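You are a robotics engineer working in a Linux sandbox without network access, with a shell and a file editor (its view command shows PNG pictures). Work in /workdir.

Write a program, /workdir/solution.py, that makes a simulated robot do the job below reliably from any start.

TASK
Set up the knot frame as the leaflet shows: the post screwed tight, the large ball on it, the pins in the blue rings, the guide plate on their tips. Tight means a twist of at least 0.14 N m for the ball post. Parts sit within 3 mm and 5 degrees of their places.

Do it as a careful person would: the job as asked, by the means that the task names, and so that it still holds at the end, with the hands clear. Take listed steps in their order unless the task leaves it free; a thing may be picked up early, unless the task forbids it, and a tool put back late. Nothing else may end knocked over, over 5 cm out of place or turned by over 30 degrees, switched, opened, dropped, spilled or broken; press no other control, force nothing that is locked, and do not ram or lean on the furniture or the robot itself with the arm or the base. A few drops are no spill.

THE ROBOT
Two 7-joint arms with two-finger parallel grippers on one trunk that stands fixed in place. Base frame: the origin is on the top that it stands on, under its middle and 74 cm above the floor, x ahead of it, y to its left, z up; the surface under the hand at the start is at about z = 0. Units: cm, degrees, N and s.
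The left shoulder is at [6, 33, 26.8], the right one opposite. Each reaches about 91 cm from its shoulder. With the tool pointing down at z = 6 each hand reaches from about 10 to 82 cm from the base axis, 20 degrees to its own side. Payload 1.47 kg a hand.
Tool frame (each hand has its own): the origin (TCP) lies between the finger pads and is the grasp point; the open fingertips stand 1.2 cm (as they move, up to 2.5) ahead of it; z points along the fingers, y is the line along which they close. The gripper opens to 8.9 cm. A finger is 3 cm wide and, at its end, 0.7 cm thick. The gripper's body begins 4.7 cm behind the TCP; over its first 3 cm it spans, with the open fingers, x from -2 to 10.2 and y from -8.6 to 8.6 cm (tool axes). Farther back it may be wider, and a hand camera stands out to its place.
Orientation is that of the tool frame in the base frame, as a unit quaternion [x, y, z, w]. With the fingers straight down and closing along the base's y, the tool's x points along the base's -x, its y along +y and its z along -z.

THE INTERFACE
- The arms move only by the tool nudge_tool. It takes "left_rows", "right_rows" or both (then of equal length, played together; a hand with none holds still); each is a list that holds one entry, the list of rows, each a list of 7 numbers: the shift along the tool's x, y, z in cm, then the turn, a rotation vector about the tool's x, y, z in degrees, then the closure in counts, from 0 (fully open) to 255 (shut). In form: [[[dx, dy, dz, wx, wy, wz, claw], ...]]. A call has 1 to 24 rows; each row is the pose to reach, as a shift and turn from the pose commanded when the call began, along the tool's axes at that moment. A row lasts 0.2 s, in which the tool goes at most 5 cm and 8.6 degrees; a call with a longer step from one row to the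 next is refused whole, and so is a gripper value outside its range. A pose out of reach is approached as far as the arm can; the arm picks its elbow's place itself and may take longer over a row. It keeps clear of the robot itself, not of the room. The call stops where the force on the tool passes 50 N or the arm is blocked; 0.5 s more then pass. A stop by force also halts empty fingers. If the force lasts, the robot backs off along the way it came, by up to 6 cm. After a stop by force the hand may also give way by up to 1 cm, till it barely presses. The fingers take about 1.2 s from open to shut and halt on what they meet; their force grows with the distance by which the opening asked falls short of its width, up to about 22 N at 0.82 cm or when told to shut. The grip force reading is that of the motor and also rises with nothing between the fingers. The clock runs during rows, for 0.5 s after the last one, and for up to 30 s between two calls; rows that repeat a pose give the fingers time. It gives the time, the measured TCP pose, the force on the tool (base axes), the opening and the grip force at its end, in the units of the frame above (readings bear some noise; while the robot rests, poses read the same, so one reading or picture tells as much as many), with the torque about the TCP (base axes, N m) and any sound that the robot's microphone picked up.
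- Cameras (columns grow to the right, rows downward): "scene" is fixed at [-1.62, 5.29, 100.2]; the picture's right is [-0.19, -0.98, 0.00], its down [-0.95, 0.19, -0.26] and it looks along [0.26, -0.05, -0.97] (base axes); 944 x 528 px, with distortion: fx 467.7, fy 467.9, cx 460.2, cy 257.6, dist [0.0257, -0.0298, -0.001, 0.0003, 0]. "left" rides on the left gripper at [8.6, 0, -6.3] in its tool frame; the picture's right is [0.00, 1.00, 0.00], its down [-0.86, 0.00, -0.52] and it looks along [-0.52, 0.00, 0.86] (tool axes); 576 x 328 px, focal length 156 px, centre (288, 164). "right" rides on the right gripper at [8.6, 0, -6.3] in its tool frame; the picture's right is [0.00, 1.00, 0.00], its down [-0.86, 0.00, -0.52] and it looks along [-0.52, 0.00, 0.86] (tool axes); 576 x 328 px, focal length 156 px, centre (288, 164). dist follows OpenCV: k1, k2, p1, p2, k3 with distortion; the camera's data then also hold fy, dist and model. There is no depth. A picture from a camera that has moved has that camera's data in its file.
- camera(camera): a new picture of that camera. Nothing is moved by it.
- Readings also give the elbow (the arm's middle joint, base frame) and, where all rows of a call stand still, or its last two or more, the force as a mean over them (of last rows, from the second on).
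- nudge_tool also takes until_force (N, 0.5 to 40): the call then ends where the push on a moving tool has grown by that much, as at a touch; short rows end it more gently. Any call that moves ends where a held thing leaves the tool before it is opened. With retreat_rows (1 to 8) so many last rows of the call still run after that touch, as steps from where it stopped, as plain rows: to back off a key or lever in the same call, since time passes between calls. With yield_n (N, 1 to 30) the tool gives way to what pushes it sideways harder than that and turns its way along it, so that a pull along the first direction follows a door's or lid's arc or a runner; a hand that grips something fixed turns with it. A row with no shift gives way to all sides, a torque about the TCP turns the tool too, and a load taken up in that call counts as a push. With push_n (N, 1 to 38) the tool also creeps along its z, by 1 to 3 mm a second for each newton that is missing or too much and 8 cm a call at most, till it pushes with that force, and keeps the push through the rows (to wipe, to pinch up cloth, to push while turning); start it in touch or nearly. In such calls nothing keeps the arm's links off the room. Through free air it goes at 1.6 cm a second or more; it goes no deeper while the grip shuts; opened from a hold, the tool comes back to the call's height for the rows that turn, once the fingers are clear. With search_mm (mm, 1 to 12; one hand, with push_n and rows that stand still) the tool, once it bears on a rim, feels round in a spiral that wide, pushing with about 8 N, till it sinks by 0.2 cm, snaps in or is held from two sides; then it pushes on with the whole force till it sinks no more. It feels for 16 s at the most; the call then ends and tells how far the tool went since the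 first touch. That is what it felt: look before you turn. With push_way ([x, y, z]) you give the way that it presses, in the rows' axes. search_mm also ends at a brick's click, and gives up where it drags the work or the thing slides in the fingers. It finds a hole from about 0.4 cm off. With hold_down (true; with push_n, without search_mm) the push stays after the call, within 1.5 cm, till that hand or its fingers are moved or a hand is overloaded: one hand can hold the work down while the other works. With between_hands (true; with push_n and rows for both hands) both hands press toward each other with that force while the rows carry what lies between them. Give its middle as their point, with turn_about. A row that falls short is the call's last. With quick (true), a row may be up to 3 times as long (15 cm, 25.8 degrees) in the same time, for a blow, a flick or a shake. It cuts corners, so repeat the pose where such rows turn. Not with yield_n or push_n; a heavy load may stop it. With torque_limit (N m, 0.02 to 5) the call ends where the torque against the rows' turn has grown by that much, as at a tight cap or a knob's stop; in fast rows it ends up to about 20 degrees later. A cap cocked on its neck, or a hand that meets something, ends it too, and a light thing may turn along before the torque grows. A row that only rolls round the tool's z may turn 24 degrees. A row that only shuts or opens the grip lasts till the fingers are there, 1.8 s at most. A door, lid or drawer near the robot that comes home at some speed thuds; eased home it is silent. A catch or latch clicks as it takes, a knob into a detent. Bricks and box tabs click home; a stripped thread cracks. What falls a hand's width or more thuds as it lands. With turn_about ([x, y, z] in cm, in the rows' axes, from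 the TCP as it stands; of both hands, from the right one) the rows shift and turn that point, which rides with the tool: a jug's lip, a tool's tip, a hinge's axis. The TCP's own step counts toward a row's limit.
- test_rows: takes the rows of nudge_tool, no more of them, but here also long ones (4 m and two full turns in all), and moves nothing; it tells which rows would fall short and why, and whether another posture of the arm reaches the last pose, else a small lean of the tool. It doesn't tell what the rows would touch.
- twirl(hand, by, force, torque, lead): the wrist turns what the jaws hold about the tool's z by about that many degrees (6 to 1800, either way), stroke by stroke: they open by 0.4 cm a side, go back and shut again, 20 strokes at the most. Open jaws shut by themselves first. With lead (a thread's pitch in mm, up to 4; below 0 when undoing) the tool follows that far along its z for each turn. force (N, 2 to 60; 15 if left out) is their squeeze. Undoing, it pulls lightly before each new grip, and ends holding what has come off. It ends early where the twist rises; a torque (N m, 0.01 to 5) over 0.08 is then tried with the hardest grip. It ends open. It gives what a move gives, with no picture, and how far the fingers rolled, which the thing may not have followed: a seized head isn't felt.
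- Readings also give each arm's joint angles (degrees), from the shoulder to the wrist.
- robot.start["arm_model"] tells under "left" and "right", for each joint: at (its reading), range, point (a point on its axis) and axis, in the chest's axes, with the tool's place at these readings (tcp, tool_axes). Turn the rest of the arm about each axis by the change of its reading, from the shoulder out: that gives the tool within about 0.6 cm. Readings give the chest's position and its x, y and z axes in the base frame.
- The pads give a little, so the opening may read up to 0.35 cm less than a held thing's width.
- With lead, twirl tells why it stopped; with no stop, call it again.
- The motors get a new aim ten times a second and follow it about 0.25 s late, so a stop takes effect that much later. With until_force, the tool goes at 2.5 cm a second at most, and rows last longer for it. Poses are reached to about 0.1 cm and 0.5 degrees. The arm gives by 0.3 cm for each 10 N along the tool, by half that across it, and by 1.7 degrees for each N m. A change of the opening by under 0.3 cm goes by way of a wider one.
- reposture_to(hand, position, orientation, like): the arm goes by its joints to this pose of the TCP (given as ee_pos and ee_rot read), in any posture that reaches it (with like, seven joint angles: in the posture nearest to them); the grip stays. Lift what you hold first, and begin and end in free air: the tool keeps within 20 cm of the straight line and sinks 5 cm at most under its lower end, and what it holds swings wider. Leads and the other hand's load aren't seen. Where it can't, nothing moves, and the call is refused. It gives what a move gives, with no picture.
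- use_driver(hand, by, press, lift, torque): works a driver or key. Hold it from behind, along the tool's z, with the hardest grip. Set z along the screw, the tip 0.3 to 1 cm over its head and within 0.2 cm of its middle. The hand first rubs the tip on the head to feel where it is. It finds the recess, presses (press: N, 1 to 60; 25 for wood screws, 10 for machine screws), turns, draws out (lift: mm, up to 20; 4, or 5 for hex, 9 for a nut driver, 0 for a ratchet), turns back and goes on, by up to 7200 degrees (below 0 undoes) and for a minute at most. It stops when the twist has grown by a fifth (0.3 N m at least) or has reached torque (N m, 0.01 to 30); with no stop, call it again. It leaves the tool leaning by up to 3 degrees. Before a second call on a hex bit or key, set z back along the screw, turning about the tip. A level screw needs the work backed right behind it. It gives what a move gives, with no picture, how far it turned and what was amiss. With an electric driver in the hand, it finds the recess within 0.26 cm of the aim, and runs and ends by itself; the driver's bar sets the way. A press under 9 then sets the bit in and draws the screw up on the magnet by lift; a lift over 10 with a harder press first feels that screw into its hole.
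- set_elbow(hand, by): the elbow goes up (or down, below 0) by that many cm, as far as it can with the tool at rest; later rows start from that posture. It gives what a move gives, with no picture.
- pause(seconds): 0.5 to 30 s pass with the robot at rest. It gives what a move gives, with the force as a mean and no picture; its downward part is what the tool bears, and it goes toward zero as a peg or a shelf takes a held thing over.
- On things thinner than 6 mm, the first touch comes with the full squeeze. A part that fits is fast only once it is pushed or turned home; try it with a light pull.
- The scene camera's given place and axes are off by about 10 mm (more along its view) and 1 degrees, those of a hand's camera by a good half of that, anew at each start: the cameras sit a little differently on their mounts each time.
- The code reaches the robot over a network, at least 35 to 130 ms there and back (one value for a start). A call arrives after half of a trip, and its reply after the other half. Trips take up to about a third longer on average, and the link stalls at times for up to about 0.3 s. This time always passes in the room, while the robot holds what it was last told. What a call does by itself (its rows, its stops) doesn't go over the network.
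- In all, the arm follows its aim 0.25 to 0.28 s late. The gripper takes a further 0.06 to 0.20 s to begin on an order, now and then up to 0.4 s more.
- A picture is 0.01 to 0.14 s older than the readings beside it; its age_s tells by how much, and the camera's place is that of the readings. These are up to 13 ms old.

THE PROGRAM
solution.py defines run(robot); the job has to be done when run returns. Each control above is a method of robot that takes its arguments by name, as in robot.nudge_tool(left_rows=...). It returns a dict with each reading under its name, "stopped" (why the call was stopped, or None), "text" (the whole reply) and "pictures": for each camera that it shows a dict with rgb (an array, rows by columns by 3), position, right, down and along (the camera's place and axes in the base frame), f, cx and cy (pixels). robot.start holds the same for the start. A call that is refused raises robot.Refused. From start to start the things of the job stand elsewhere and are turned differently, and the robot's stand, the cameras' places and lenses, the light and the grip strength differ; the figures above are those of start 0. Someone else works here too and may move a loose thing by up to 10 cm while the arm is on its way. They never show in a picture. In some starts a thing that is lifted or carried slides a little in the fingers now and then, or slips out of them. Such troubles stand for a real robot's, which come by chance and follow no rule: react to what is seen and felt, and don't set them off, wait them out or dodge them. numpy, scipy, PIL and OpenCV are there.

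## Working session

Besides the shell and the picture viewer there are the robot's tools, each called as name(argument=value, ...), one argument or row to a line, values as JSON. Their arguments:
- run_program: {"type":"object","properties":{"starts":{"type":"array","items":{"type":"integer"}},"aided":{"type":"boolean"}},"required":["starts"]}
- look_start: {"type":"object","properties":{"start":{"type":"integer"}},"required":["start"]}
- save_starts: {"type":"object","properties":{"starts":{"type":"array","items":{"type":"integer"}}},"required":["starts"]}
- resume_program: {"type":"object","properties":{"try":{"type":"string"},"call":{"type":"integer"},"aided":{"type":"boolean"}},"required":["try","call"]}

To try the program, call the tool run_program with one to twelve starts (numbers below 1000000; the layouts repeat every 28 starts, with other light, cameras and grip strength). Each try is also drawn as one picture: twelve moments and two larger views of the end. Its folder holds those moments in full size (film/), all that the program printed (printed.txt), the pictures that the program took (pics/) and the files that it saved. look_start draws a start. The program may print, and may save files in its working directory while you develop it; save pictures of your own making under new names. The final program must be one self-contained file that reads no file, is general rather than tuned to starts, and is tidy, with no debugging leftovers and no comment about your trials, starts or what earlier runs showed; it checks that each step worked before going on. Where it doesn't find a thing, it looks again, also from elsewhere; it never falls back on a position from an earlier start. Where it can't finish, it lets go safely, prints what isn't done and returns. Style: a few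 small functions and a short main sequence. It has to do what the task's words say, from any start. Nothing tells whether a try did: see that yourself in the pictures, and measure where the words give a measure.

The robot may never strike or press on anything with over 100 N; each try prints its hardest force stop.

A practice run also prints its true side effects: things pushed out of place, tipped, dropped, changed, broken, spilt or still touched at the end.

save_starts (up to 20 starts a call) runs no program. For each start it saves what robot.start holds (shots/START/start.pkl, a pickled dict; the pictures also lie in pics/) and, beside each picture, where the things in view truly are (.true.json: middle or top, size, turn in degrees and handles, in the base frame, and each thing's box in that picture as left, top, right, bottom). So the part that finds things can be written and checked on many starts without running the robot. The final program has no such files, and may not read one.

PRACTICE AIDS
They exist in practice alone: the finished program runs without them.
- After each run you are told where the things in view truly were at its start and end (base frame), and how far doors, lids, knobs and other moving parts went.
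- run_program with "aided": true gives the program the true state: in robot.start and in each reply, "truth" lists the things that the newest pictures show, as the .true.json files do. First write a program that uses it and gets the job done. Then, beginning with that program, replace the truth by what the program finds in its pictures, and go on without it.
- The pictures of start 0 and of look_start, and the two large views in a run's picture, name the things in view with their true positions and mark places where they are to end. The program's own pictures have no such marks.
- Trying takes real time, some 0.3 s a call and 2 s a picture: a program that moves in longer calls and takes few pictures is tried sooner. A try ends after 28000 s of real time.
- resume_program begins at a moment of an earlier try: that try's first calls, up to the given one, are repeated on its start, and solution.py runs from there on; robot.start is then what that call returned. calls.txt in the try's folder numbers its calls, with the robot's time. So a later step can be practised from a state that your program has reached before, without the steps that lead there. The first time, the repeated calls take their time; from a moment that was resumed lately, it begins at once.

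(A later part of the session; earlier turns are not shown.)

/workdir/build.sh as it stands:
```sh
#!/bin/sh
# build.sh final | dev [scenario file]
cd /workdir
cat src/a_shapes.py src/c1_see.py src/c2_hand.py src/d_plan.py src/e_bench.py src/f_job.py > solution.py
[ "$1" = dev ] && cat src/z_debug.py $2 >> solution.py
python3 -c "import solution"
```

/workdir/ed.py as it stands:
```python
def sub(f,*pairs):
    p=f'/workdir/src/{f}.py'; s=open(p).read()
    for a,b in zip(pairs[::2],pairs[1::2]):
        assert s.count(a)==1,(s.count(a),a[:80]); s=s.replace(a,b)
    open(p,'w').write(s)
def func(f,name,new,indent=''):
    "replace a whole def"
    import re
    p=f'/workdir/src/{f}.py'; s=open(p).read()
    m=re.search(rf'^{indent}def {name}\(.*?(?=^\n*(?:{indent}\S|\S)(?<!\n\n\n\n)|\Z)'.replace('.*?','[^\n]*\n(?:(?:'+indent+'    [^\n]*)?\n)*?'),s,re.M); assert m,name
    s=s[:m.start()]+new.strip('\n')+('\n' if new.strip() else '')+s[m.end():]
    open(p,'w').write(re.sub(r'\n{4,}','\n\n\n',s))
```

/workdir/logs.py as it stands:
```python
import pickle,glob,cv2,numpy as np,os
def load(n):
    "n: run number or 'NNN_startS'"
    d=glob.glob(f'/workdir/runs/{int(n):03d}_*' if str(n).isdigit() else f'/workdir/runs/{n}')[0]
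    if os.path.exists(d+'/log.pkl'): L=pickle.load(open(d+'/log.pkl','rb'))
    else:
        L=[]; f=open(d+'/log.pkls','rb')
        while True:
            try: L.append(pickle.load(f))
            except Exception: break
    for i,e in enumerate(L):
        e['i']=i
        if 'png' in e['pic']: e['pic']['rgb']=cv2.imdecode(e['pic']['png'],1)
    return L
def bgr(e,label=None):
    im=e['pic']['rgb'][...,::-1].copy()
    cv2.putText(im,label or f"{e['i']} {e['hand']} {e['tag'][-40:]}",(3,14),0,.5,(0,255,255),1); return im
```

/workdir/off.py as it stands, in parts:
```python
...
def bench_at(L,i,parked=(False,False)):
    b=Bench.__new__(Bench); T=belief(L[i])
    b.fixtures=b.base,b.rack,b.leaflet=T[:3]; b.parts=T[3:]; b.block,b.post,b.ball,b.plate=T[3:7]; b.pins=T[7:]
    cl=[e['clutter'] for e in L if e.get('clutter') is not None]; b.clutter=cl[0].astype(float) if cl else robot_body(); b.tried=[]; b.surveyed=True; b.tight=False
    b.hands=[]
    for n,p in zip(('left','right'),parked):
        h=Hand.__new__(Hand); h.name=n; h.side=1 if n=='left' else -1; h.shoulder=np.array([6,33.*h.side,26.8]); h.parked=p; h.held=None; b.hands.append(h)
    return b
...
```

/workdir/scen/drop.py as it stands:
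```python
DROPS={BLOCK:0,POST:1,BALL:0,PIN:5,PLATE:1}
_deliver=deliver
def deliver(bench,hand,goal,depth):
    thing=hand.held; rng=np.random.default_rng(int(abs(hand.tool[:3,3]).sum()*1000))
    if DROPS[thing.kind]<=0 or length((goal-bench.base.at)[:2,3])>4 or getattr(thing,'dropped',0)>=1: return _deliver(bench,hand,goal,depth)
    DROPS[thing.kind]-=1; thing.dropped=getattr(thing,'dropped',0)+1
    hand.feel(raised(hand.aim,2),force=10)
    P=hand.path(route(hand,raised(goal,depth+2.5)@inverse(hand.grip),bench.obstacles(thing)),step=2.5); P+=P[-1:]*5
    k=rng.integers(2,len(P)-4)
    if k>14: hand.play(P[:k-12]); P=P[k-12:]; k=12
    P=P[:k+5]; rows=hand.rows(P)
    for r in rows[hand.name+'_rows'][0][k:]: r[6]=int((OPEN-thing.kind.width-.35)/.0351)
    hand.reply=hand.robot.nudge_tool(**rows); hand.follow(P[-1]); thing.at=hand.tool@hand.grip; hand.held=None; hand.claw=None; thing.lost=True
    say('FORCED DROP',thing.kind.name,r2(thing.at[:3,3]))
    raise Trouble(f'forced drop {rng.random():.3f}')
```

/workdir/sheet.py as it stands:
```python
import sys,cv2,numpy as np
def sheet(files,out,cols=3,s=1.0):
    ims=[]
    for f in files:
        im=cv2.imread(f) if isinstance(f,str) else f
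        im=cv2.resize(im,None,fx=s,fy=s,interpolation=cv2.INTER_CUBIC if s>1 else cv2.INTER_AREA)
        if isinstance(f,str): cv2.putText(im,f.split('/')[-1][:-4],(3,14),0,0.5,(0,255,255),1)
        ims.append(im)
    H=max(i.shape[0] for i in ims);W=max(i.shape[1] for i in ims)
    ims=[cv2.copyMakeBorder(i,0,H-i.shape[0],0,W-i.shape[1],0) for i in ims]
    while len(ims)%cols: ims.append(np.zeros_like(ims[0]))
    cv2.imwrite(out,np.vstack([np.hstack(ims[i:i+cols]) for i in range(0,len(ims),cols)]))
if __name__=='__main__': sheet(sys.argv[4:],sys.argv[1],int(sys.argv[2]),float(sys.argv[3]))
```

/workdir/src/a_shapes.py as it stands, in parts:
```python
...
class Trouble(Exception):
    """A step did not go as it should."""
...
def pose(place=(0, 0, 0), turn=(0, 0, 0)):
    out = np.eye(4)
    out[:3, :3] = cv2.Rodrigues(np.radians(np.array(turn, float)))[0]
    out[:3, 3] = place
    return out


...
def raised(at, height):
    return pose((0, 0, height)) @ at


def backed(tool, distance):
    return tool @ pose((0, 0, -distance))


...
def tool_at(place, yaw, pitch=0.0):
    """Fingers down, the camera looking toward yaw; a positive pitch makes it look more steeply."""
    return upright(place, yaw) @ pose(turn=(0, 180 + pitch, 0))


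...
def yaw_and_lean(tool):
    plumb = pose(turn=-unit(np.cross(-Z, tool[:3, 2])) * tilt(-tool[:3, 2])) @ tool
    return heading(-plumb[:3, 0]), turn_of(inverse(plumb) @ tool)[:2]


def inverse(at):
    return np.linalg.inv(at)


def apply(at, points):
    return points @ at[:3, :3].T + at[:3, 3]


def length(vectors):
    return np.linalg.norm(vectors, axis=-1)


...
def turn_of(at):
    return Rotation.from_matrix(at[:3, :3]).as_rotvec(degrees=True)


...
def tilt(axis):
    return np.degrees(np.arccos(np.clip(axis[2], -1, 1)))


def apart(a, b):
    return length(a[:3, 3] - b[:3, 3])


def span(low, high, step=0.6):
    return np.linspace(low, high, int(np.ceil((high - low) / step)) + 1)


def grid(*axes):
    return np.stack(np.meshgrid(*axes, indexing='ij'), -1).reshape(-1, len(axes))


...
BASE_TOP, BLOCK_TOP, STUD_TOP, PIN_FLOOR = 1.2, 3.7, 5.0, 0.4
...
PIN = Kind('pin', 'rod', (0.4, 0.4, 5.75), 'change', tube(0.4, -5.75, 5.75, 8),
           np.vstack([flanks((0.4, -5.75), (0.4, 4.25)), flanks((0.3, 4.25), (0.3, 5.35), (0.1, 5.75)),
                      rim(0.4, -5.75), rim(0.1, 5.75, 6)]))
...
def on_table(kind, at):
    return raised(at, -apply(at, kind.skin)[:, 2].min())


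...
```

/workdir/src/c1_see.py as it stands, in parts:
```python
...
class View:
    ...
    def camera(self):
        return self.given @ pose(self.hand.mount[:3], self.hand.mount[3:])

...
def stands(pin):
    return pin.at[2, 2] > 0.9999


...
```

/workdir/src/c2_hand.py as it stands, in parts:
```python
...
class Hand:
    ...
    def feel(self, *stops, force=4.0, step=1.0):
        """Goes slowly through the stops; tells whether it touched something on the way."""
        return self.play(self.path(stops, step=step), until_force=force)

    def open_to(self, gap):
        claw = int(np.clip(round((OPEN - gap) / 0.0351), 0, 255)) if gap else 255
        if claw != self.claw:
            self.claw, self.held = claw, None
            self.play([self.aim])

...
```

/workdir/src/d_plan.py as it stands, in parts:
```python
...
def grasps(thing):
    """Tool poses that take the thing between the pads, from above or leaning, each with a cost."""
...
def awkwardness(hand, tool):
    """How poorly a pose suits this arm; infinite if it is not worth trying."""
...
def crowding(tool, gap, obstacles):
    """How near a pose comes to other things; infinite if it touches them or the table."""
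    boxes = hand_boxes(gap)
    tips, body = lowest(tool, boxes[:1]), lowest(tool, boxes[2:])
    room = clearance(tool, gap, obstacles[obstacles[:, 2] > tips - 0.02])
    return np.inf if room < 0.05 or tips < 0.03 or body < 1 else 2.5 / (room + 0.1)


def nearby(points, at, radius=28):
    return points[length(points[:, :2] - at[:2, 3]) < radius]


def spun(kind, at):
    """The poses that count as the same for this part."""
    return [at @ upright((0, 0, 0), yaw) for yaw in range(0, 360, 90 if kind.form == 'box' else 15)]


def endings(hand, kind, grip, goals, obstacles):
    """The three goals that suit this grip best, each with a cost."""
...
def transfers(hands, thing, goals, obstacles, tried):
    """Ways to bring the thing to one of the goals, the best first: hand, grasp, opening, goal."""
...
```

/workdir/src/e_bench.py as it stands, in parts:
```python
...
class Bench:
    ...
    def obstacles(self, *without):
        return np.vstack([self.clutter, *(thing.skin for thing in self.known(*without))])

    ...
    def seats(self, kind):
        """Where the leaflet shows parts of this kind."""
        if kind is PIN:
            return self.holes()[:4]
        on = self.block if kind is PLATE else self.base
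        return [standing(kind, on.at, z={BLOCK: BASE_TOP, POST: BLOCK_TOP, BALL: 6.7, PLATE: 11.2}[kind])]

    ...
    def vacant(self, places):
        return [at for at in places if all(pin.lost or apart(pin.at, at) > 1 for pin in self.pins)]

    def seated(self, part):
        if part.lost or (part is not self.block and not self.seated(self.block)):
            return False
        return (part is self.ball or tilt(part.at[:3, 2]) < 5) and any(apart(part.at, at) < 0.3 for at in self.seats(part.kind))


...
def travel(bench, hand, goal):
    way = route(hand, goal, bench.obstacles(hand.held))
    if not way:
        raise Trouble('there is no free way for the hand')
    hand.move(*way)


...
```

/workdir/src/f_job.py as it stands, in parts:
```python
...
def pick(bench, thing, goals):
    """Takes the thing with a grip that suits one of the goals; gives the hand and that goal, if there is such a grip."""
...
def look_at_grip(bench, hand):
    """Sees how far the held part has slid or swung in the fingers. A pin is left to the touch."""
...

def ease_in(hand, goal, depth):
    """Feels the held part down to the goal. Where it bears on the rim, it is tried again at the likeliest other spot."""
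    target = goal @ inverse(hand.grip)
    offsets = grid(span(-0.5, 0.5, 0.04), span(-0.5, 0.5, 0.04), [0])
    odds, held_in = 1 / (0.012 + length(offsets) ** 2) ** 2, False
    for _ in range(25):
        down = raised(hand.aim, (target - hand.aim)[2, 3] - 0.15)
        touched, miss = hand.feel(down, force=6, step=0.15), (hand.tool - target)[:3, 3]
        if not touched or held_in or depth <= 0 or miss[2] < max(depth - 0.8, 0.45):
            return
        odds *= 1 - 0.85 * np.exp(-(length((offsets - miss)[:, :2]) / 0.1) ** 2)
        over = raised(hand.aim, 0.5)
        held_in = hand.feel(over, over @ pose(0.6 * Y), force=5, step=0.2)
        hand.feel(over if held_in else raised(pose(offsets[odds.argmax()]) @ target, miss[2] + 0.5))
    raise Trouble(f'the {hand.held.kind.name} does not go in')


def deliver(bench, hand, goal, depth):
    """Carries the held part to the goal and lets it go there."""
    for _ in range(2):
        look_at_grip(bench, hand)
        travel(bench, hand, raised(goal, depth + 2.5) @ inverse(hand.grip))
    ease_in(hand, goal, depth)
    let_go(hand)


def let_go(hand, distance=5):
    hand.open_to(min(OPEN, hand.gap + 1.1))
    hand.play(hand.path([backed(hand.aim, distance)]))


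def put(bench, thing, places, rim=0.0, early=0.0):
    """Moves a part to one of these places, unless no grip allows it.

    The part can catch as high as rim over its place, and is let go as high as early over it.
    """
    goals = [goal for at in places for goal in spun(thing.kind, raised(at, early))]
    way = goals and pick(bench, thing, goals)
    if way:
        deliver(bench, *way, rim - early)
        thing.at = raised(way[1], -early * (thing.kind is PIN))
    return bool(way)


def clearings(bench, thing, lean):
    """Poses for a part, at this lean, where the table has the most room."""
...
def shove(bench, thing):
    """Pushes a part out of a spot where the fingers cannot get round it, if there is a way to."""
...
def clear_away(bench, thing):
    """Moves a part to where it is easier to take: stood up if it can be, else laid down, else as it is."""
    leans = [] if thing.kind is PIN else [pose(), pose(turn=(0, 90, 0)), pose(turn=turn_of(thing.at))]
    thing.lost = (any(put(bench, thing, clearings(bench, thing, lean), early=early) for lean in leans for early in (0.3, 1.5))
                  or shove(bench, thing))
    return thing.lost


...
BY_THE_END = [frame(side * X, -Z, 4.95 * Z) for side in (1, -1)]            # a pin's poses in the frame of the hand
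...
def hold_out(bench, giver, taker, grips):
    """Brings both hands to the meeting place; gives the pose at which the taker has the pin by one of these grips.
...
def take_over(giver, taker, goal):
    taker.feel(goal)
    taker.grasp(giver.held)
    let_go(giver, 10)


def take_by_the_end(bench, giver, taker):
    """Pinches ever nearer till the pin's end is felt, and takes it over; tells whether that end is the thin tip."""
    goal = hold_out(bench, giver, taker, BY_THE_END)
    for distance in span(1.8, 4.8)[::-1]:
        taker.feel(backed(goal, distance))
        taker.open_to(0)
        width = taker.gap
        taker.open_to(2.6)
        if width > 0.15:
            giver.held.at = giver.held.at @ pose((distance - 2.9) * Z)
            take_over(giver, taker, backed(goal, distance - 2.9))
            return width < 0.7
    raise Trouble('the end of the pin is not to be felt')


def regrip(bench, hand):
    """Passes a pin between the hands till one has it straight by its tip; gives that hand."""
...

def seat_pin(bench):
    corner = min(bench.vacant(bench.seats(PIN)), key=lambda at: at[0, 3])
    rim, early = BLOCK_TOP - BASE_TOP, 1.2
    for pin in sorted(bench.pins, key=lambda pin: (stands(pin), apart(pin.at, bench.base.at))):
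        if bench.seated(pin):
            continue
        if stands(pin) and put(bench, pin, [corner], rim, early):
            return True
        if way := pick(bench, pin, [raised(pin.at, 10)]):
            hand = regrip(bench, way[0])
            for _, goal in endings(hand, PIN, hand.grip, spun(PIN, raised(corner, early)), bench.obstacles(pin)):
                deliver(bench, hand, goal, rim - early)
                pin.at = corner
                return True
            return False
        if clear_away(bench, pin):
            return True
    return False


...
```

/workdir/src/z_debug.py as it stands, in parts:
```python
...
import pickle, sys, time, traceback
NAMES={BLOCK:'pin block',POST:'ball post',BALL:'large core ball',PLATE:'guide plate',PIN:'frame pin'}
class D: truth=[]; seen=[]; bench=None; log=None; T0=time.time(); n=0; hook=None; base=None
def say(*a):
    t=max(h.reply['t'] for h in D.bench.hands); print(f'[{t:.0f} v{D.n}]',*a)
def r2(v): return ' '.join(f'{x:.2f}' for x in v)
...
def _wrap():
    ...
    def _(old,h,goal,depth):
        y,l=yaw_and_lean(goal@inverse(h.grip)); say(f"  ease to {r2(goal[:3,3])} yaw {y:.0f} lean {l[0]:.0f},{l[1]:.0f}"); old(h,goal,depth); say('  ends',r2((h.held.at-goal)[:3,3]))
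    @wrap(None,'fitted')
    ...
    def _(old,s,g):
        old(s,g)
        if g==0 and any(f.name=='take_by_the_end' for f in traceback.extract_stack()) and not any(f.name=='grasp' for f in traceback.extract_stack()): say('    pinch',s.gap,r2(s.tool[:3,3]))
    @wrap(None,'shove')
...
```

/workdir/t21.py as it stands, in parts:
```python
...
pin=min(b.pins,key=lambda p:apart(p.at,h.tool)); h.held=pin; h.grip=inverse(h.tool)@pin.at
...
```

View /workdir/v/a.png

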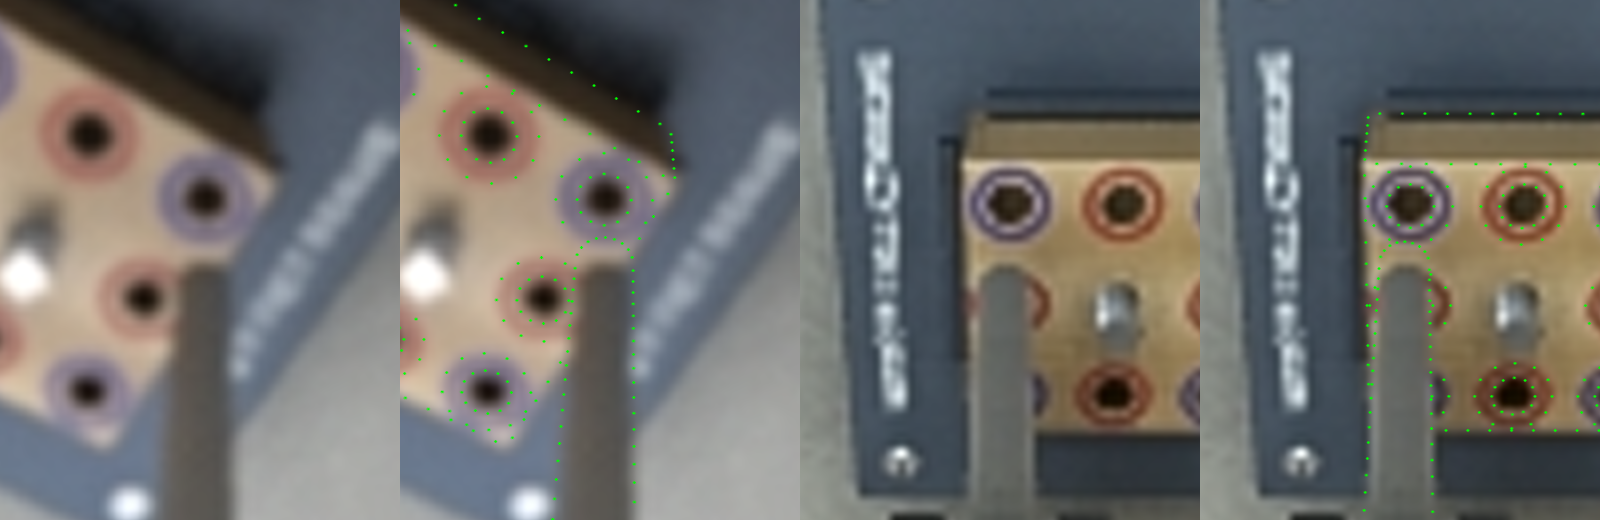

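```bash
cd /workdir && awk '$2>580 && $2<600' runs/021_start1/calls.txt; cat > scen/peck.py <<'E'
def scenario(robot):
    h=Hand.__new__(Hand); h.robot=robot; h.name='right'; h.side=-1; h.shoulder=np.array([6,-33,26.8]); h.reply=robot.start; h.claw=255; h.parked=False; h.aim=h.tool; h.held=None
    class B: hands=[h]
    D.bench=B
    def rep(tag):
        t=h.tool; foot=apply(t,10.0*Z); r=robot.camera(camera='right')
        say(tag,'tcp',r2(t[:3,3]),'foot',r2(foot),'T',h.reply['right_wrist_torque'],'F',h.reply['right_ft_force'],[(x['centre'],x['tilt']) for x in r['truth'] if x['name']=='frame pin' and 0<x['centre'][1]<5])
    rep('start')
    for x,y in [(21.3,1.0),(21.35,.9),(21.45,.8),(21.3,.8),(21.3,1.2),(21.45,1.0)]:
        h.feel(tool_at((x,y,14.1),-90)); h.feel(tool_at((x,y,14.1),-90)); rep(f'over {x} {y}')
        touched=h.feel(tool_at((x,y,12.9),-90),force=4,step=.15); rep(f'   down {touched}')
        h.feel(raised(h.aim,14.1-h.aim[2,3]))
E
./build.sh dev scen/peck.py
```

```text
275 581.9 s nudge_tool
276 582.0 s camera
277 587.1 s nudge_tool
278 587.2 s camera
279 588.7 s nudge_tool
280 594.1 s nudge_tool
281 595.6 s nudge_tool
282 598.4 s nudge_tool
283 599.9 s nudge_tool
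```

resume_program(
  try="021_start1",
  call=279,
  aided=true,
)

```text
start 1: the program ran to its end; ended at 631 s after 37 calls; force stops 0; side effects: fist pin1 is still touched; picture: runs/022_start1/film.png
truly, at the start (base frame, cm): pin block middle [20.1, 18.4, 1.3], turned -73.0 degrees; large core ball middle [33.0, 5.5, 1.9], turned -119.0 degrees; frame pin middle [21.5, -14.2, 6.2], turned 90.0 degrees; frame pin middle [25.0, -16.1, 6.2], turned 90.0 degrees; frame pin middle [28.6, -17.9, 6.2], turned 90.0 degrees; frame pin middle [32.1, -19.8, 6.2], turned 90.0 degrees; guide plate middle [31.2, 14.0, 0.5], turned -3.0 degrees; ball post middle [24.7, -27.3, 1.6], turned -91.0 degrees; knot frame leaflet middle [52.7, -6.9, 13.3], turned -87.0 degrees; small core ball middle [35.3, -7.9, 2.1], turned 90.0 degrees; spindle cap middle [38.8, 29.0, 0.9], turned -90.0 degrees; thumb nut middle [32.8, 30.0, 0.8], turned -90.0 degrees; red buckle tongue middle [22.9, 27.2, 0.7], turned -10.0 degrees; short post middle [32.1, 38.6, 3.1], turned 96.0 degrees; green bobbin middle [40.3, 43.5, 2.2], turned 90.0 degrees
truly, at the end (base frame, cm): pin block middle [23.3, -1.0, 2.5], turned -179.0 degrees; large core ball middle [33.0, 5.5, 1.9], turned -119.0 degrees; frame pin middle [21.3, -3.0, 7.0], turned 66.0 degrees; frame pin middle [21.4, 1.1, 9.9], turned -150.0 degrees; frame pin middle [28.6, -17.9, 6.2], turned 90.0 degrees; frame pin middle [32.1, -19.8, 6.2], turned 90.0 degrees; guide plate middle [31.2, 14.0, 0.5], turned -3.0 degrees; ball post middle [24.7, -27.3, 1.6], turned -91.0 degrees; small core ball middle [35.3, -7.9, 2.1], turned 90.0 degrees; red buckle tongue middle [22.9, 27.2, 0.7], turned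 -10.0 degrees; knot frame leaflet middle [52.7, -6.9, 13.3], turned -87.0 degrees; long post middle [32.0, 73.5, 3.1], turned -95.0 degrees; thumb nut middle [32.8, 30.0, 0.8], turned -90.0 degrees; orange bobbin middle [40.3, 66.5, 2.2], turned 90.0 degrees; spindle cap middle [38.8, 29.0, 0.9], turned -90.0 degrees; bobbin spindle middle [39.8, 57.6, 4.2], turned 90.0 degrees
```

```bash
cd /workdir && grep -v " stop " runs/022_start1/dbg.txt | cut -c1-190
```

```text
[589 v0] start tcp 21.28 1.16 16.81 foot 21.29 1.20 6.81 T [0.02, -0.02, 0.01] F [0.8, 0.6, -0.6] [([21.3, 1.2, 12.5], 0)]
[592 v0] over 21.3 1.0 tcp 21.31 0.97 14.19 foot 21.32 0.98 4.19 T [-0.01, -0.02, -0.02] F [0.4, -0.1, -0.6] [([21.3, 1.0, 9.9], 0)]
[596 v0]    down False tcp 21.43 0.96 12.88 foot 21.39 0.97 2.88 T [-0.02, 0.16, -0.01] F [-1.5, -0.6, 0.0] [([21.4, 1.0, 8.6], 0)]
[600 v0] over 21.35 0.9 tcp 21.38 0.80 14.06 foot 21.38 0.83 4.06 T [-0.03, -0.04, -0.05] F [-0.5, 0.7, 0.3] [([21.4, 0.8, 9.8], 0)]
[603 v0]    down False tcp 21.38 0.89 12.96 foot 21.38 0.92 2.96 T [0.01, 0.03, -0.02] F [-0.6, -0.3, 1.0] [([21.4, 0.9, 8.7], 0)]
[608 v0] over 21.45 0.8 tcp 21.44 0.78 14.16 foot 21.43 0.71 4.16 T [-0.01, 0.02, 0.01] F [0.1, 0.5, -0.2] [([21.4, 0.8, 9.9], 0)]
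[610 v0]    down True tcp 21.49 0.83 13.70 foot 21.49 0.80 3.70 T [0.0, -0.04, 0.03] F [-0.1, 0.1, 1.4] [([21.5, 0.9, 9.5], 0)]
[614 v0] over 21.3 0.8 tcp 21.24 0.88 14.13 foot 21.24 0.85 4.13 T [0.01, -0.03, 0.02] F [-0.5, 0.2, 0.2] [([21.3, 0.9, 9.9], 0)]
[617 v0]    down False tcp 21.34 0.81 12.99 foot 21.34 0.84 2.99 T [0.04, 0.0, 0.0] F [0.3, 0.3, -0.5] [([21.3, 0.9, 8.7], 1)]
[622 v0] over 21.3 1.2 tcp 21.24 1.15 14.02 foot 21.24 1.15 4.02 T [-0.01, 0.02, 0.0] F [0.4, -0.2, -0.6] [([21.3, 1.2, 9.8], 1)]
[624 v0]    down True tcp 21.27 1.21 13.72 foot 21.27 1.21 3.72 T [0.0, 0.02, 0.02] F [-0.2, 0.1, 0.4] [([21.3, 1.3, 9.5], 1)]
[628 v0] over 21.45 1.0 tcp 21.51 0.98 14.16 foot 21.51 0.98 4.16 T [-0.01, 0.03, -0.01] F [-0.5, 0.8, -0.7] [([21.5, 1.1, 9.9], 1)]
[630 v0]    down True tcp 21.45 1.05 13.71 foot 21.45 1.05 3.71 T [0.0, 0.01, -0.03] F [0.2, 0.1, 0.7] [([21.5, 1.1, 9.5], 1)]
real 534
```

```bash
cd /workdir && cat > scen/peck.py <<'E'
def scenario(robot):
    h=Hand.__new__(Hand); h.robot=robot; h.name='right'; h.side=-1; h.shoulder=np.array([6,-33,26.8]); h.reply=robot.start; h.claw=255; h.parked=False; h.aim=h.tool; h.held=None
    class B: hands=[h]
    D.bench=B
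    def rep(tag):
        t=h.tool; foot=apply(t,10.0*Z); r=robot.camera(camera='right')
        say(tag,'tcp',r2(t[:3,3]),'foot',r2(foot),'T',h.reply['right_wrist_torque'],'F',h.reply['right_ft_force'],[(x['centre'],x['tilt']) for x in r['truth'] if x['name']=='frame pin' and 0<x['centre'][1]<5])
    rep('start')
    for x,y in [(21.4,1.12),(21.31,1.0),(21.33,1.05),(21.4,1.1),(21.3,1.15),(21.32,.92)]:
        h.feel(tool_at((x,y,14.1),-90)); rep(f'over {x} {y}')
        touched=h.feel(raised(h.aim,12.9-h.aim[2,3]),force=6,step=.15); rep(f'   down {touched}')
        if touched:
            over=raised(h.aim,.5); r=h.feel(over,over@pose(.6*Y),force=5,step=.2); rep(f'   probe {r}')
        else: h.feel(raised(h.aim,14.1-h.aim[2,3]))
E
./build.sh dev scen/peck.py
```

```text
(no output)
```

resume_program(
  try="021_start1",
  call=279,
  aided=true,
)

```text
start 1: the program ran to its end; ended at 628 s after 32 calls; force stops 0; side effects: fist pin1 is still touched; picture: runs/023_start1/film.png
truly, at the start (base frame, cm): pin block middle [20.1, 18.4, 1.3], turned -73.0 degrees; large core ball middle [33.0, 5.5, 1.9], turned -119.0 degrees; frame pin middle [21.5, -14.2, 6.2], turned 90.0 degrees; frame pin middle [25.0, -16.1, 6.2], turned 90.0 degrees; frame pin middle [28.6, -17.9, 6.2], turned 90.0 degrees; frame pin middle [32.1, -19.8, 6.2], turned 90.0 degrees; guide plate middle [31.2, 14.0, 0.5], turned -3.0 degrees; ball post middle [24.7, -27.3, 1.6], turned -91.0 degrees; knot frame leaflet middle [52.7, -6.9, 13.3], turned -87.0 degrees; small core ball middle [35.3, -7.9, 2.1], turned 90.0 degrees; spindle cap middle [38.8, 29.0, 0.9], turned -90.0 degrees; thumb nut middle [32.8, 30.0, 0.8], turned -90.0 degrees; red buckle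 tongue middle [22.9, 27.2, 0.7], turned -10.0 degrees; short post middle [32.1, 38.6, 3.1], turned 96.0 degrees; green bobbin middle [40.3, 43.5, 2.2], turned 90.0 degrees
truly, at the end (base frame, cm): pin block middle [23.3, -1.0, 2.5], turned 180.0 degrees; large core ball middle [33.0, 5.5, 1.9], turned -119.0 degrees; frame pin middle [21.3, -3.0, 7.0], turned 66.0 degrees; frame pin middle [21.9, 0.9, 10.0], turned -150.0 degrees; frame pin middle [28.6, -17.9, 6.2], turned 90.0 degrees; frame pin middle [32.1, -19.8, 6.2], turned 90.0 degrees; guide plate middle [31.2, 14.0, 0.5], turned -3.0 degrees; ball post middle [24.7, -27.3, 1.6], turned -91.0 degrees; small core ball middle [35.3, -7.9, 2.1], turned 90.0 degrees; red buckle tongue middle [22.9, 27.2, 0.7], turned -10.0 degrees; knot frame leaflet middle [52.7, -6.9, 13.3], turned -87.0 degrees; long post middle [32.0, 73.5, 3.1], turned -95.0 degrees; thumb nut middle [32.8, 30.0, 0.8], turned -90.0 degrees; spindle cap middle [38.8, 29.0, 0.9], turned -90.0 degrees; orange bobbin middle [40.3, 66.5, 2.2], turned 90.0 degrees; bobbin spindle middle [39.8, 57.6, 4.2], turned 90.0 degrees
```

```bash
cd /workdir && grep -v " stop " runs/023_start1/dbg.txt | cut -c1-190
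```

```text
[589 v0] start tcp 21.28 1.16 16.81 foot 21.29 1.20 6.81 T [0.02, -0.02, 0.01] F [0.8, 0.6, -0.6] [([21.3, 1.2, 12.5], 0)]
[591 v0] over 21.4 1.12 tcp 21.40 1.13 14.11 foot 21.39 1.06 4.11 T [0.01, 0.0, 0.03] F [0.7, 0.5, 0.2] [([21.4, 1.1, 9.9], 0)]
[594 v0]    down False tcp 21.50 1.09 12.87 foot 21.43 1.02 2.87 T [-0.04, 0.18, 0.01] F [-2.0, -0.8, -0.5] [([21.4, 1.1, 8.6], 1)]
[598 v0] over 21.31 1.0 tcp 21.34 0.99 14.07 foot 21.35 1.00 4.07 T [0.0, -0.02, 0.0] F [0.4, -0.3, 0.7] [([21.3, 1.0, 9.8], 0)]
[600 v0]    down False tcp 21.46 0.97 12.84 foot 21.42 0.98 2.84 T [0.02, 0.17, 0.0] F [-3.0, 0.5, 0.7] [([21.4, 1.0, 8.6], 1)]
[604 v0] over 21.33 1.05 tcp 21.40 1.04 14.16 foot 21.41 1.05 4.16 T [-0.01, 0.02, 0.02] F [0.1, 0.3, -0.5] [([21.4, 1.1, 9.9], 0)]
[607 v0]    down False tcp 21.33 1.00 12.98 foot 21.34 1.01 2.98 T [-0.03, 0.02, 0.0] F [0.5, -0.6, -0.8] [([21.4, 1.0, 8.7], 0)]
[610 v0] over 21.4 1.1 tcp 21.47 1.02 14.11 foot 21.48 1.03 4.11 T [0.02, -0.02, 0.02] F [-0.8, -0.1, 0.0] [([21.5, 1.1, 9.9], 0)]
[613 v0]    down False tcp 21.42 1.15 12.94 foot 21.41 1.14 2.94 T [-0.14, 0.08, -0.02] F [-0.1, -0.7, 0.6] [([21.4, 1.2, 8.7], 1)]
[616 v0] over 21.3 1.15 tcp 21.34 1.20 14.18 foot 21.35 1.21 4.18 T [0.01, 0.01, -0.02] F [-1.8, 0.9, -0.4] [([21.3, 1.2, 9.9], 0)]
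[620 v0]    down False tcp 21.34 1.13 12.89 foot 21.35 1.12 2.89 T [-0.02, -0.01, -0.01] F [0.4, -0.1, 0.3] [([21.3, 1.1, 8.6], 1)]
[623 v0] over 21.32 0.92 tcp 21.29 0.87 13.98 foot 21.29 0.84 3.98 T [0.01, 0.0, 0.0] F [-0.4, 0.9, -0.1] [([21.3, 0.8, 9.7], 1)]
[625 v0]    down True tcp 21.33 0.95 13.71 foot 21.33 0.92 3.71 T [0.0, 0.02, 0.01] F [0.7, 0.5, 0.3] [([21.3, 0.9, 9.4], 2)]
[628 v0]    probe False tcp 21.92 0.95 14.20 foot 21.92 0.92 4.20 T [0.01, 0.0, -0.02] F [0.5, 0.5, -0.3] [([21.9, 0.9, 10.0], 2)]
real 42
```

```bash
cd /workdir
python3 - <<'E'
from ed import *
func('f_job','take_by_the_end','''
def take_by_the_end(bench, giver, taker):
    """Pinches ever nearer till the pin's end is felt, and takes it over; tells whether that end is the thin tip."""
    goal, widths = hold_out(bench, giver, taker, BY_THE_END), [0]
    for beyond in span(-1.4, 2.2, 0.4)[::-1]:
        taker.feel(backed(goal, beyond + 2.3))
        taker.open_to(0)
        widths.append(taker.gap)
        taker.open_to(2.6)
        if min(widths[-2:]) > 0.15:
            giver.held.at = giver.held.at @ pose(beyond * Z)
            take_over(giver, taker, backed(goal, beyond))
            return widths[-1] < 0.7
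    raise Trouble('the end of the pin is not to be felt')
''')
func('f_job','ease_in','''
def ease_in(hand, goal, depth):
    """Feels the held part down to the goal; tells whether it went in. Off a rim, it tries the likeliest other spot."""
    target, slender = goal @ inverse(hand.grip), hand.held.kind is PIN
    offsets = grid(span(-0.5, 0.5, 0.04), span(-0.5, 0.5, 0.04), [0])
    odds, held_in = 1 / (0.012 + length(offsets) ** 2) ** 2, False
    for _ in range(5 if slender else 25):
        down = raised(hand.aim, (target - hand.aim)[2, 3] - 0.15)
        touched, miss = hand.feel(down, force=4 if slender else 6, step=0.15), (hand.held.at - goal)[:3, 3]
        if not touched or held_in or depth <= 0 or miss[2] < max(depth - 0.8, 0.45):
            return True
        odds *= 1 - 0.85 * np.exp(-(length((offsets - miss)[:, :2]) / 0.1) ** 2)
        over = raised(hand.aim, 0.5)
        held_in = hand.feel(over, over @ pose(0.6 * Y), force=5, step=0.2)
        hand.feel(over if held_in else raised(pose(offsets[odds.argmax()]) @ target, miss[2] + 0.5))
    return False
''')
func('f_job','deliver','''
def deliver(bench, hand, goal, depth):
    """Carries the held part to the goal and lets it go there, if it goes in."""
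    thing = hand.held
    for _ in range(2):
        look_at_grip(bench, hand)
        travel(bench, hand, raised(goal, depth + 2.5) @ inverse(hand.grip))
    if ease_in(hand, goal, depth):
        let_go(hand)
        thing.at = goal
    return not hand.held
''')
func('f_job','put','''
def put(bench, thing, places, rim=0.0, early=0.0):
    """Moves a part to one of these places, unless no grip allows it.

    The part can catch as high as rim over its place, and is let go as high as early over it.
    """
    way = places and pick(bench, thing, [goal for at in places for goal in spun(thing.kind, raised(at, early))])
    if way and not deliver(bench, *way, rim - early):
        raise Trouble(f'the {thing.kind.name} does not go in')
    return bool(way)
''')
func('f_job','seat_pin','''
def insert(bench, pin, corner):
    """Takes a pin to a corner of the block, unless no grip allows it. A pin that sits askew in the fingers is gripped anew."""
    goals, depth = spun(PIN, raised(corner, 1.2)), BLOCK_TOP - BASE_TOP - 1.2
    way = stands(pin) and pick(bench, pin, goals)
    if not (way and deliver(bench, *way, depth)):
        way = way or pick(bench, pin, [raised(pin.at, 10)])
        if not way:
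            return False
        hand = regrip(bench, way[0])
        ends = endings(hand, PIN, hand.grip, goals, bench.obstacles(pin))
        if not (ends and deliver(bench, hand, ends[0][1], depth)):
            raise Trouble('the pin does not go in')
    pin.at = corner
    return True


def seat_pin(bench):
    pins = sorted((pin for pin in bench.pins if not bench.seated(pin)), key=lambda pin: (stands(pin), apart(pin.at, bench.base.at)))
    corner = min(bench.vacant(bench.seats(PIN)), key=lambda at: at[0, 3])
    return any(insert(bench, pin, corner) or shove(bench, pin) for pin in pins)
''')
sub('f_job', """    leans = [] if thing.kind is PIN else [pose(), pose(turn=(0, 90, 0)), pose(turn=turn_of(thing.at))]
    thing.lost = (any(put(bench, thing, clearings(bench, thing, lean), early=early) for lean in leans for early in (0.3, 1.5))
                  or shove(bench, thing))
    return thing.lost
""", """    for lean, early in product((pose(), pose(turn=(0, 90, 0)), pose(turn=turn_of(thing.at))), (0.3, 1.5)):
        if put(bench, thing, clearings(bench, thing, lean), early=early):
            thing.lost = True
            return True
    return shove(bench, thing)
""", """            let_go(hand)
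            return True
    return False


def clear_away""", """            let_go(hand)
            thing.lost = True
            return True
    return False


def clear_away""")
sub('z_debug', """old(h,goal,depth); say('  ends',r2((h.held.at-goal)[:3,3]))""", """r=old(h,goal,depth); say('  ends' if r else '  NOT IN',r2((h.held.at-goal)[:3,3])); return r""")
s=open('scen/drop.py').read().replace("    hand.feel(raised(hand.aim,2),force=10)\n","")
open('scen/drop.py','w').write(s)
E
./build.sh dev scen/drop.py; cat t11.py t21.py
```

```text
from off import *
sel=lambda b:max(b.pins,key=lambda p:tilt(p.at[:3,2]))
for run,i,sel in (('017_start4',89,sel),('017_start11',111,sel),('017_start1',43,lambda b:b.post)):
    L=load(run); b=bench_at(L,i); t=sel(b); ob=b.obstacles(t); print(run)
    for name,places,early in (('seat',b.vacant(b.seats(t.kind)),1.2),('slots',b.vacant(b.slots()),.5),('laid',clearings(b,t,pose(turn=(0,90,0))),0.3)):
        goals=[g for at in places for g in spun(t.kind,raised(at,early))]
        t0=time.time(); w=transfers(b.hands,t,goals,ob,[]) if goals else []; print(name,len(goals),len(w),round(time.time()-t0,1))
    t0=time.time(); S=shoves(b.hands,t,ob); print('shoves',len(S),round(time.time()-t0,1),[(h.name,s[:3,3],e[:3,3]) for h,s,e in S[:1]])
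from off import *
L=load('018_start9')
b=bench_at(L,68); e=L[68]; print(e['tag'],e['tool'][:3,3])
h=b.hands[0]
q=Rotation.from_matrix(e['tool'][:3,:3]).as_quat()
h.reply={'left_ee_pos':e['tool'][:3,3],'left_ee_rot':q,'left_finger_gap':e['gap'],'left_joint angles':[0]*6+[h.roll(e['tool'])-180]}
h.aim=h.tool
pin=min(b.pins,key=lambda p:apart(p.at,h.tool)); h.held=pin; h.grip=inverse(h.tool)@pin.at
print(pin.at.round(2),h.grip.round(2))
ob=b.obstacles(pin)
print('room',clearance(h.tool,h.gap,ob))
goals=[g for at in b.vacant(b.seats(PIN)) for g in spun(PIN,raised(at,1.2))]
for c,g in endings(h,PIN,h.grip,goals,nearby(ob,goals[0],34)):
    T=raised(g,3.8)@inverse(h.grip); print(c,g[:3,3],T[:3,3],yaw_and_lean(T),clearance(T,h.gap,ob),route(h,T,ob) is not None)
    print([round(clearance(raised(T,z),h.gap,ob),1) for z in range(0,30,3)])
print([round(clearance(raised(h.tool,z),h.gap,ob),1) for z in range(0,40,3)])
```

```bash
cd /workdir && cat > t33.py <<'E'
from off import *
L=load('019_start12'); b=bench_at(L,14)
for t in (b.post,b.block):
  at0=t.at
  for name,lean in (('over',180),('side',90)):
    t.at=on_table(t.kind,at0@pose(turn=(0,lean,0))); ob=b.obstacles(t)
    for nm,l in (('stand',pose()),('laid',pose(turn=(0,90,0)))):
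      for early in (.3,1.5):
        goals=[g for at in clearings(b,t,l) for g in spun(t.kind,raised(at,early))]
        t0=time.time(); w=transfers(b.hands,t,goals,ob,[]); print(t.kind.name,name,nm,early,len(goals),len(w),round(time.time()-t0,1),[(h.name,np.r_[yaw_and_lean(g)].round(),np.r_[yaw_and_lean(goal@inverse(t.at)@g)].round()) for h,g,_,goal in w[:1]])
  t.at=at0
E
python3 t33.py
```

```text
ball post over stand 0.3 432 0 0.5 []
ball post over stand 1.5 432 0 0.5 []
ball post over laid 0.3 432 0 4.8 []
ball post over laid 1.5 432 12 4.3 [('left', array([120.,   0., -30.]), array([ 49., -10.,  61.]))]
ball post side stand 0.3 432 0 0.0 []
ball post side stand 1.5 432 0 0.0 []
ball post side laid 0.3 432 48 1.0 [('right', array([-173.,   -0.,  -15.]), array([-160.,    0.,  -11.]))]
ball post side laid 1.5 432 48 1.0 [('right', array([-173.,   -0.,  -15.]), array([-160.,    0.,  -11.]))]
pin block over stand 0.3 72 0 0.1 []
pin block over stand 1.5 72 0 0.1 []
pin block over laid 0.3 72 0 0.1 []
pin block over laid 1.5 72 0 0.1 []
pin block side stand 0.3 72 0 0.0 []
pin block side stand 1.5 72 0 0.0 []
pin block side laid 0.3 72 60 0.3 [('left', array([-19.,   0.,   0.]), array([80.,  0., -0.]))]
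pin block side laid 1.5 72 60 0.3 [('left', array([-19.,   0.,   0.]), array([80.,  0., -0.]))]
```

```bash
cd /workdir && cat > t34.py <<'E'
from off import *
L=load('019_start12'); b=bench_at(L,14)
t=b.post; t.at=on_table(t.kind,t.at@pose(turn=(0,90,0))); ob=b.obstacles(t); print(t.at[:3,3])
goals=[g for at in clearings(b,t,pose()) for g in spun(t.kind,raised(at,.3))]
for cost,g in grasps(t):
    lean = np.degrees(np.arccos(np.clip(-(np.array(goals) @ inverse(t.at) @ g)[:, 2, 2].min(), -1, 1)))
    if lean<62: print(cost,np.r_[yaw_and_lean(g)].round() if 0 else yaw_and_lean(g),g[:3,3],lean.round(),[round(crowding(g,2.2+e,nearby(ob,t.at)),1) for e in(.7,1.3,2.6)],[round(awkwardness(h,g),1) for h in b.hands])
E
python3 t34.py
```

```text
[12.59 -2.54  1.21]
0.0 (np.float64(-172.9853076324075), array([ 0., 30.])) [11.82 -2.63  3.24] 56.0 [inf, inf, inf] [np.float64(9.3), np.float64(6.6)]
0.5 (np.float64(-172.9853076324075), array([ 0., 30.])) [11.37 -2.69  3.35] 56.0 [inf, inf, inf] [np.float64(9.2), np.float64(6.5)]
0.0 (np.float64(-172.9853076324075), array([ 0., 45.])) [11.49 -2.67  3.17] 41.0 [inf, inf, inf] [np.float64(7.6), np.float64(5.2)]
0.5 (np.float64(-172.9853076324075), array([ 0., 45.])) [10.86 -2.75  3.17] 41.0 [inf, inf, inf] [np.float64(7.3), np.float64(4.9)]
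0.0 (np.float64(7.014692367592479), array([ -0., -45.])) [11.49 -2.67  3.17] 41.0 [inf, inf, inf] [np.float64(7.6), np.float64(5.4)]
0.5 (np.float64(7.014692367592479), array([ -0., -45.])) [10.86 -2.75  3.17] 41.0 [inf, inf, inf] [np.float64(7.3), np.float64(5.1)]
0.0 (np.float64(7.014692367592479), array([ -0., -30.])) [11.82 -2.63  3.24] 56.0 [inf, inf, inf] [np.float64(9.3), np.float64(6.8)]
0.5 (np.float64(7.014692367592479), array([ -0., -30.])) [11.37 -2.69  3.35] 56.0 [inf, inf, inf] [np.float64(9.2), np.float64(6.7)]
```

```bash
cd /workdir && cat > t33.py <<'E'
from off import *
for run,i in (('019_start12',30),('019_start8',30)):
  L=load(run); b=bench_at(L,i); print(run,b.base.at[:2,3],b.seated(b.block))
  for t in (b.post,b.block):
    at0=t.at
    for name,lean in (('over',180),('side',90)):
      C=clearings(b,t,pose(turn=(0,lean,0))); print(t.kind.name,name,C[0][:3,3])
      for nm,l,early in ((('laid',pose(turn=(0,90,0)),.3),('laid',pose(turn=(0,90,0)),1.5)) if name=='over' else (('seat',None,.5*(t is b.post)),('stand',pose(),.3),('stand',pose(),1.5))):
        out=[]
        for c in C[::2][:3 if name=='over' else 9]:
          t.at=c; ob=b.obstacles(t)
          goals=[g for at in (clearings(b,t,l) if l is not None else b.seats(t.kind)) for g in spun(t.kind,raised(at,early))]
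          w=transfers(b.hands,t,goals,ob,[]); out.append((len(w),*[int(tilt(-x[:3,2])+.5) for h,g,_,goal in w[:1] for x in (g,goal@inverse(t.at)@g)]))
        print('  ',nm,early,out)
    t.at=at0
E
python3 t33.py
```

```text
019_start12 [28.31 -5.99] True
ball post over [16.   8.   1.6]
   laid 0.3 [(0,), (0,), (0,)]
   laid 1.5 [(9, 30, 60), (9, 30, 60), (9, 30, 60)]
ball post side [16.   8.   1.1]
   seat 0.5 [(24, 45, 45), (24, 45, 45), (9, 30, 60), (6, 30, 60), (24, 45, 45), (0,), (0,), (12, 30, 60), (18, 45, 45)]
   stand 0.3 [(12, 30, 60), (12, 30, 60), (9, 30, 60), (6, 30, 60), (12, 30, 60), (0,), (0,), (6, 30, 60), (12, 30, 60)]
   stand 1.5 [(12, 30, 60), (12, 30, 60), (9, 30, 60), (6, 30, 60), (12, 30, 60), (0,), (0,), (6, 30, 60), (12, 30, 60)]
pin block over [16.    8.    1.25]
   laid 0.3 [(24, 30, 60), (30, 30, 60), (33, 30, 60)]
   laid 1.5 [(42, 30, 60), (48, 45, 45), (45, 30, 60)]
pin block side [16.   8.   2.8]
   seat 0.0 [(2, 30, 60), (2, 30, 60), (1, 30, 60), (1, 30, 60), (2, 30, 60), (0,), (0,), (1, 30, 60), (2, 30, 60)]
   stand 0.3 [(6, 30, 60), (6, 30, 60), (3, 30, 60), (3, 30, 60), (6, 30, 60), (0,), (0,), (3, 30, 60), (6, 30, 60)]
   stand 1.5 [(12, 30, 60), (12, 30, 60), (9, 30, 60), (6, 30, 60), (12, 30, 60), (0,), (0,), (6, 30, 60), (12, 30, 60)]
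019_start8 [23.31  4.03] True
ball post over [36.  16.   1.6]
   laid 0.3 [(0,), (0,), (0,)]
   laid 1.5 [(9, 30, 61), (9, 30, 60), (9, 30, 61)]
ball post side [36.  16.   1.1]
   seat 0.5 [(0,), (18, 30, 60), (18, 45, 45), (24, 45, 45), (12, 45, 45), (24, 45, 45), (18, 45, 45), (24, 45, 45), (0,)]
   stand 0.3 [(0,), (12, 30, 60), (12, 30, 60), (12, 30, 60), (6, 30, 60), (12, 30, 60), (6, 30, 60), (12, 30, 60), (0,)]
   stand 1.5 [(0,), (12, 30, 60), (12, 30, 60), (12, 30, 60), (6, 30, 60), (12, 30, 60), (6, 30, 60), (12, 30, 60), (0,)]
pin block over [36.   16.    1.25]
   laid 0.3 [(18, 30, 60), (14, 30, 60), (14, 30, 60)]
   laid 1.5 [(51, 45, 45), (48, 30, 60), (48, 45, 45)]
pin block side [36.  16.   2.8]
   seat 0.0 [(0,), (1, 30, 60), (1, 30, 60), (1, 30, 60), (0,), (1, 30, 60), (1, 30, 60), (1, 30, 60), (0,)]
   stand 0.3 [(0,), (6, 30, 60), (6, 30, 60), (6, 30, 60), (3, 30, 60), (6, 30, 60), (3, 30, 60), (6, 30, 60), (0,)]
   stand 1.5 [(0,), (12, 30, 60), (12, 30, 60), (12, 30, 60), (6, 30, 60), (12, 30, 60), (6, 30, 60), (12, 30, 60), (0,)]
```

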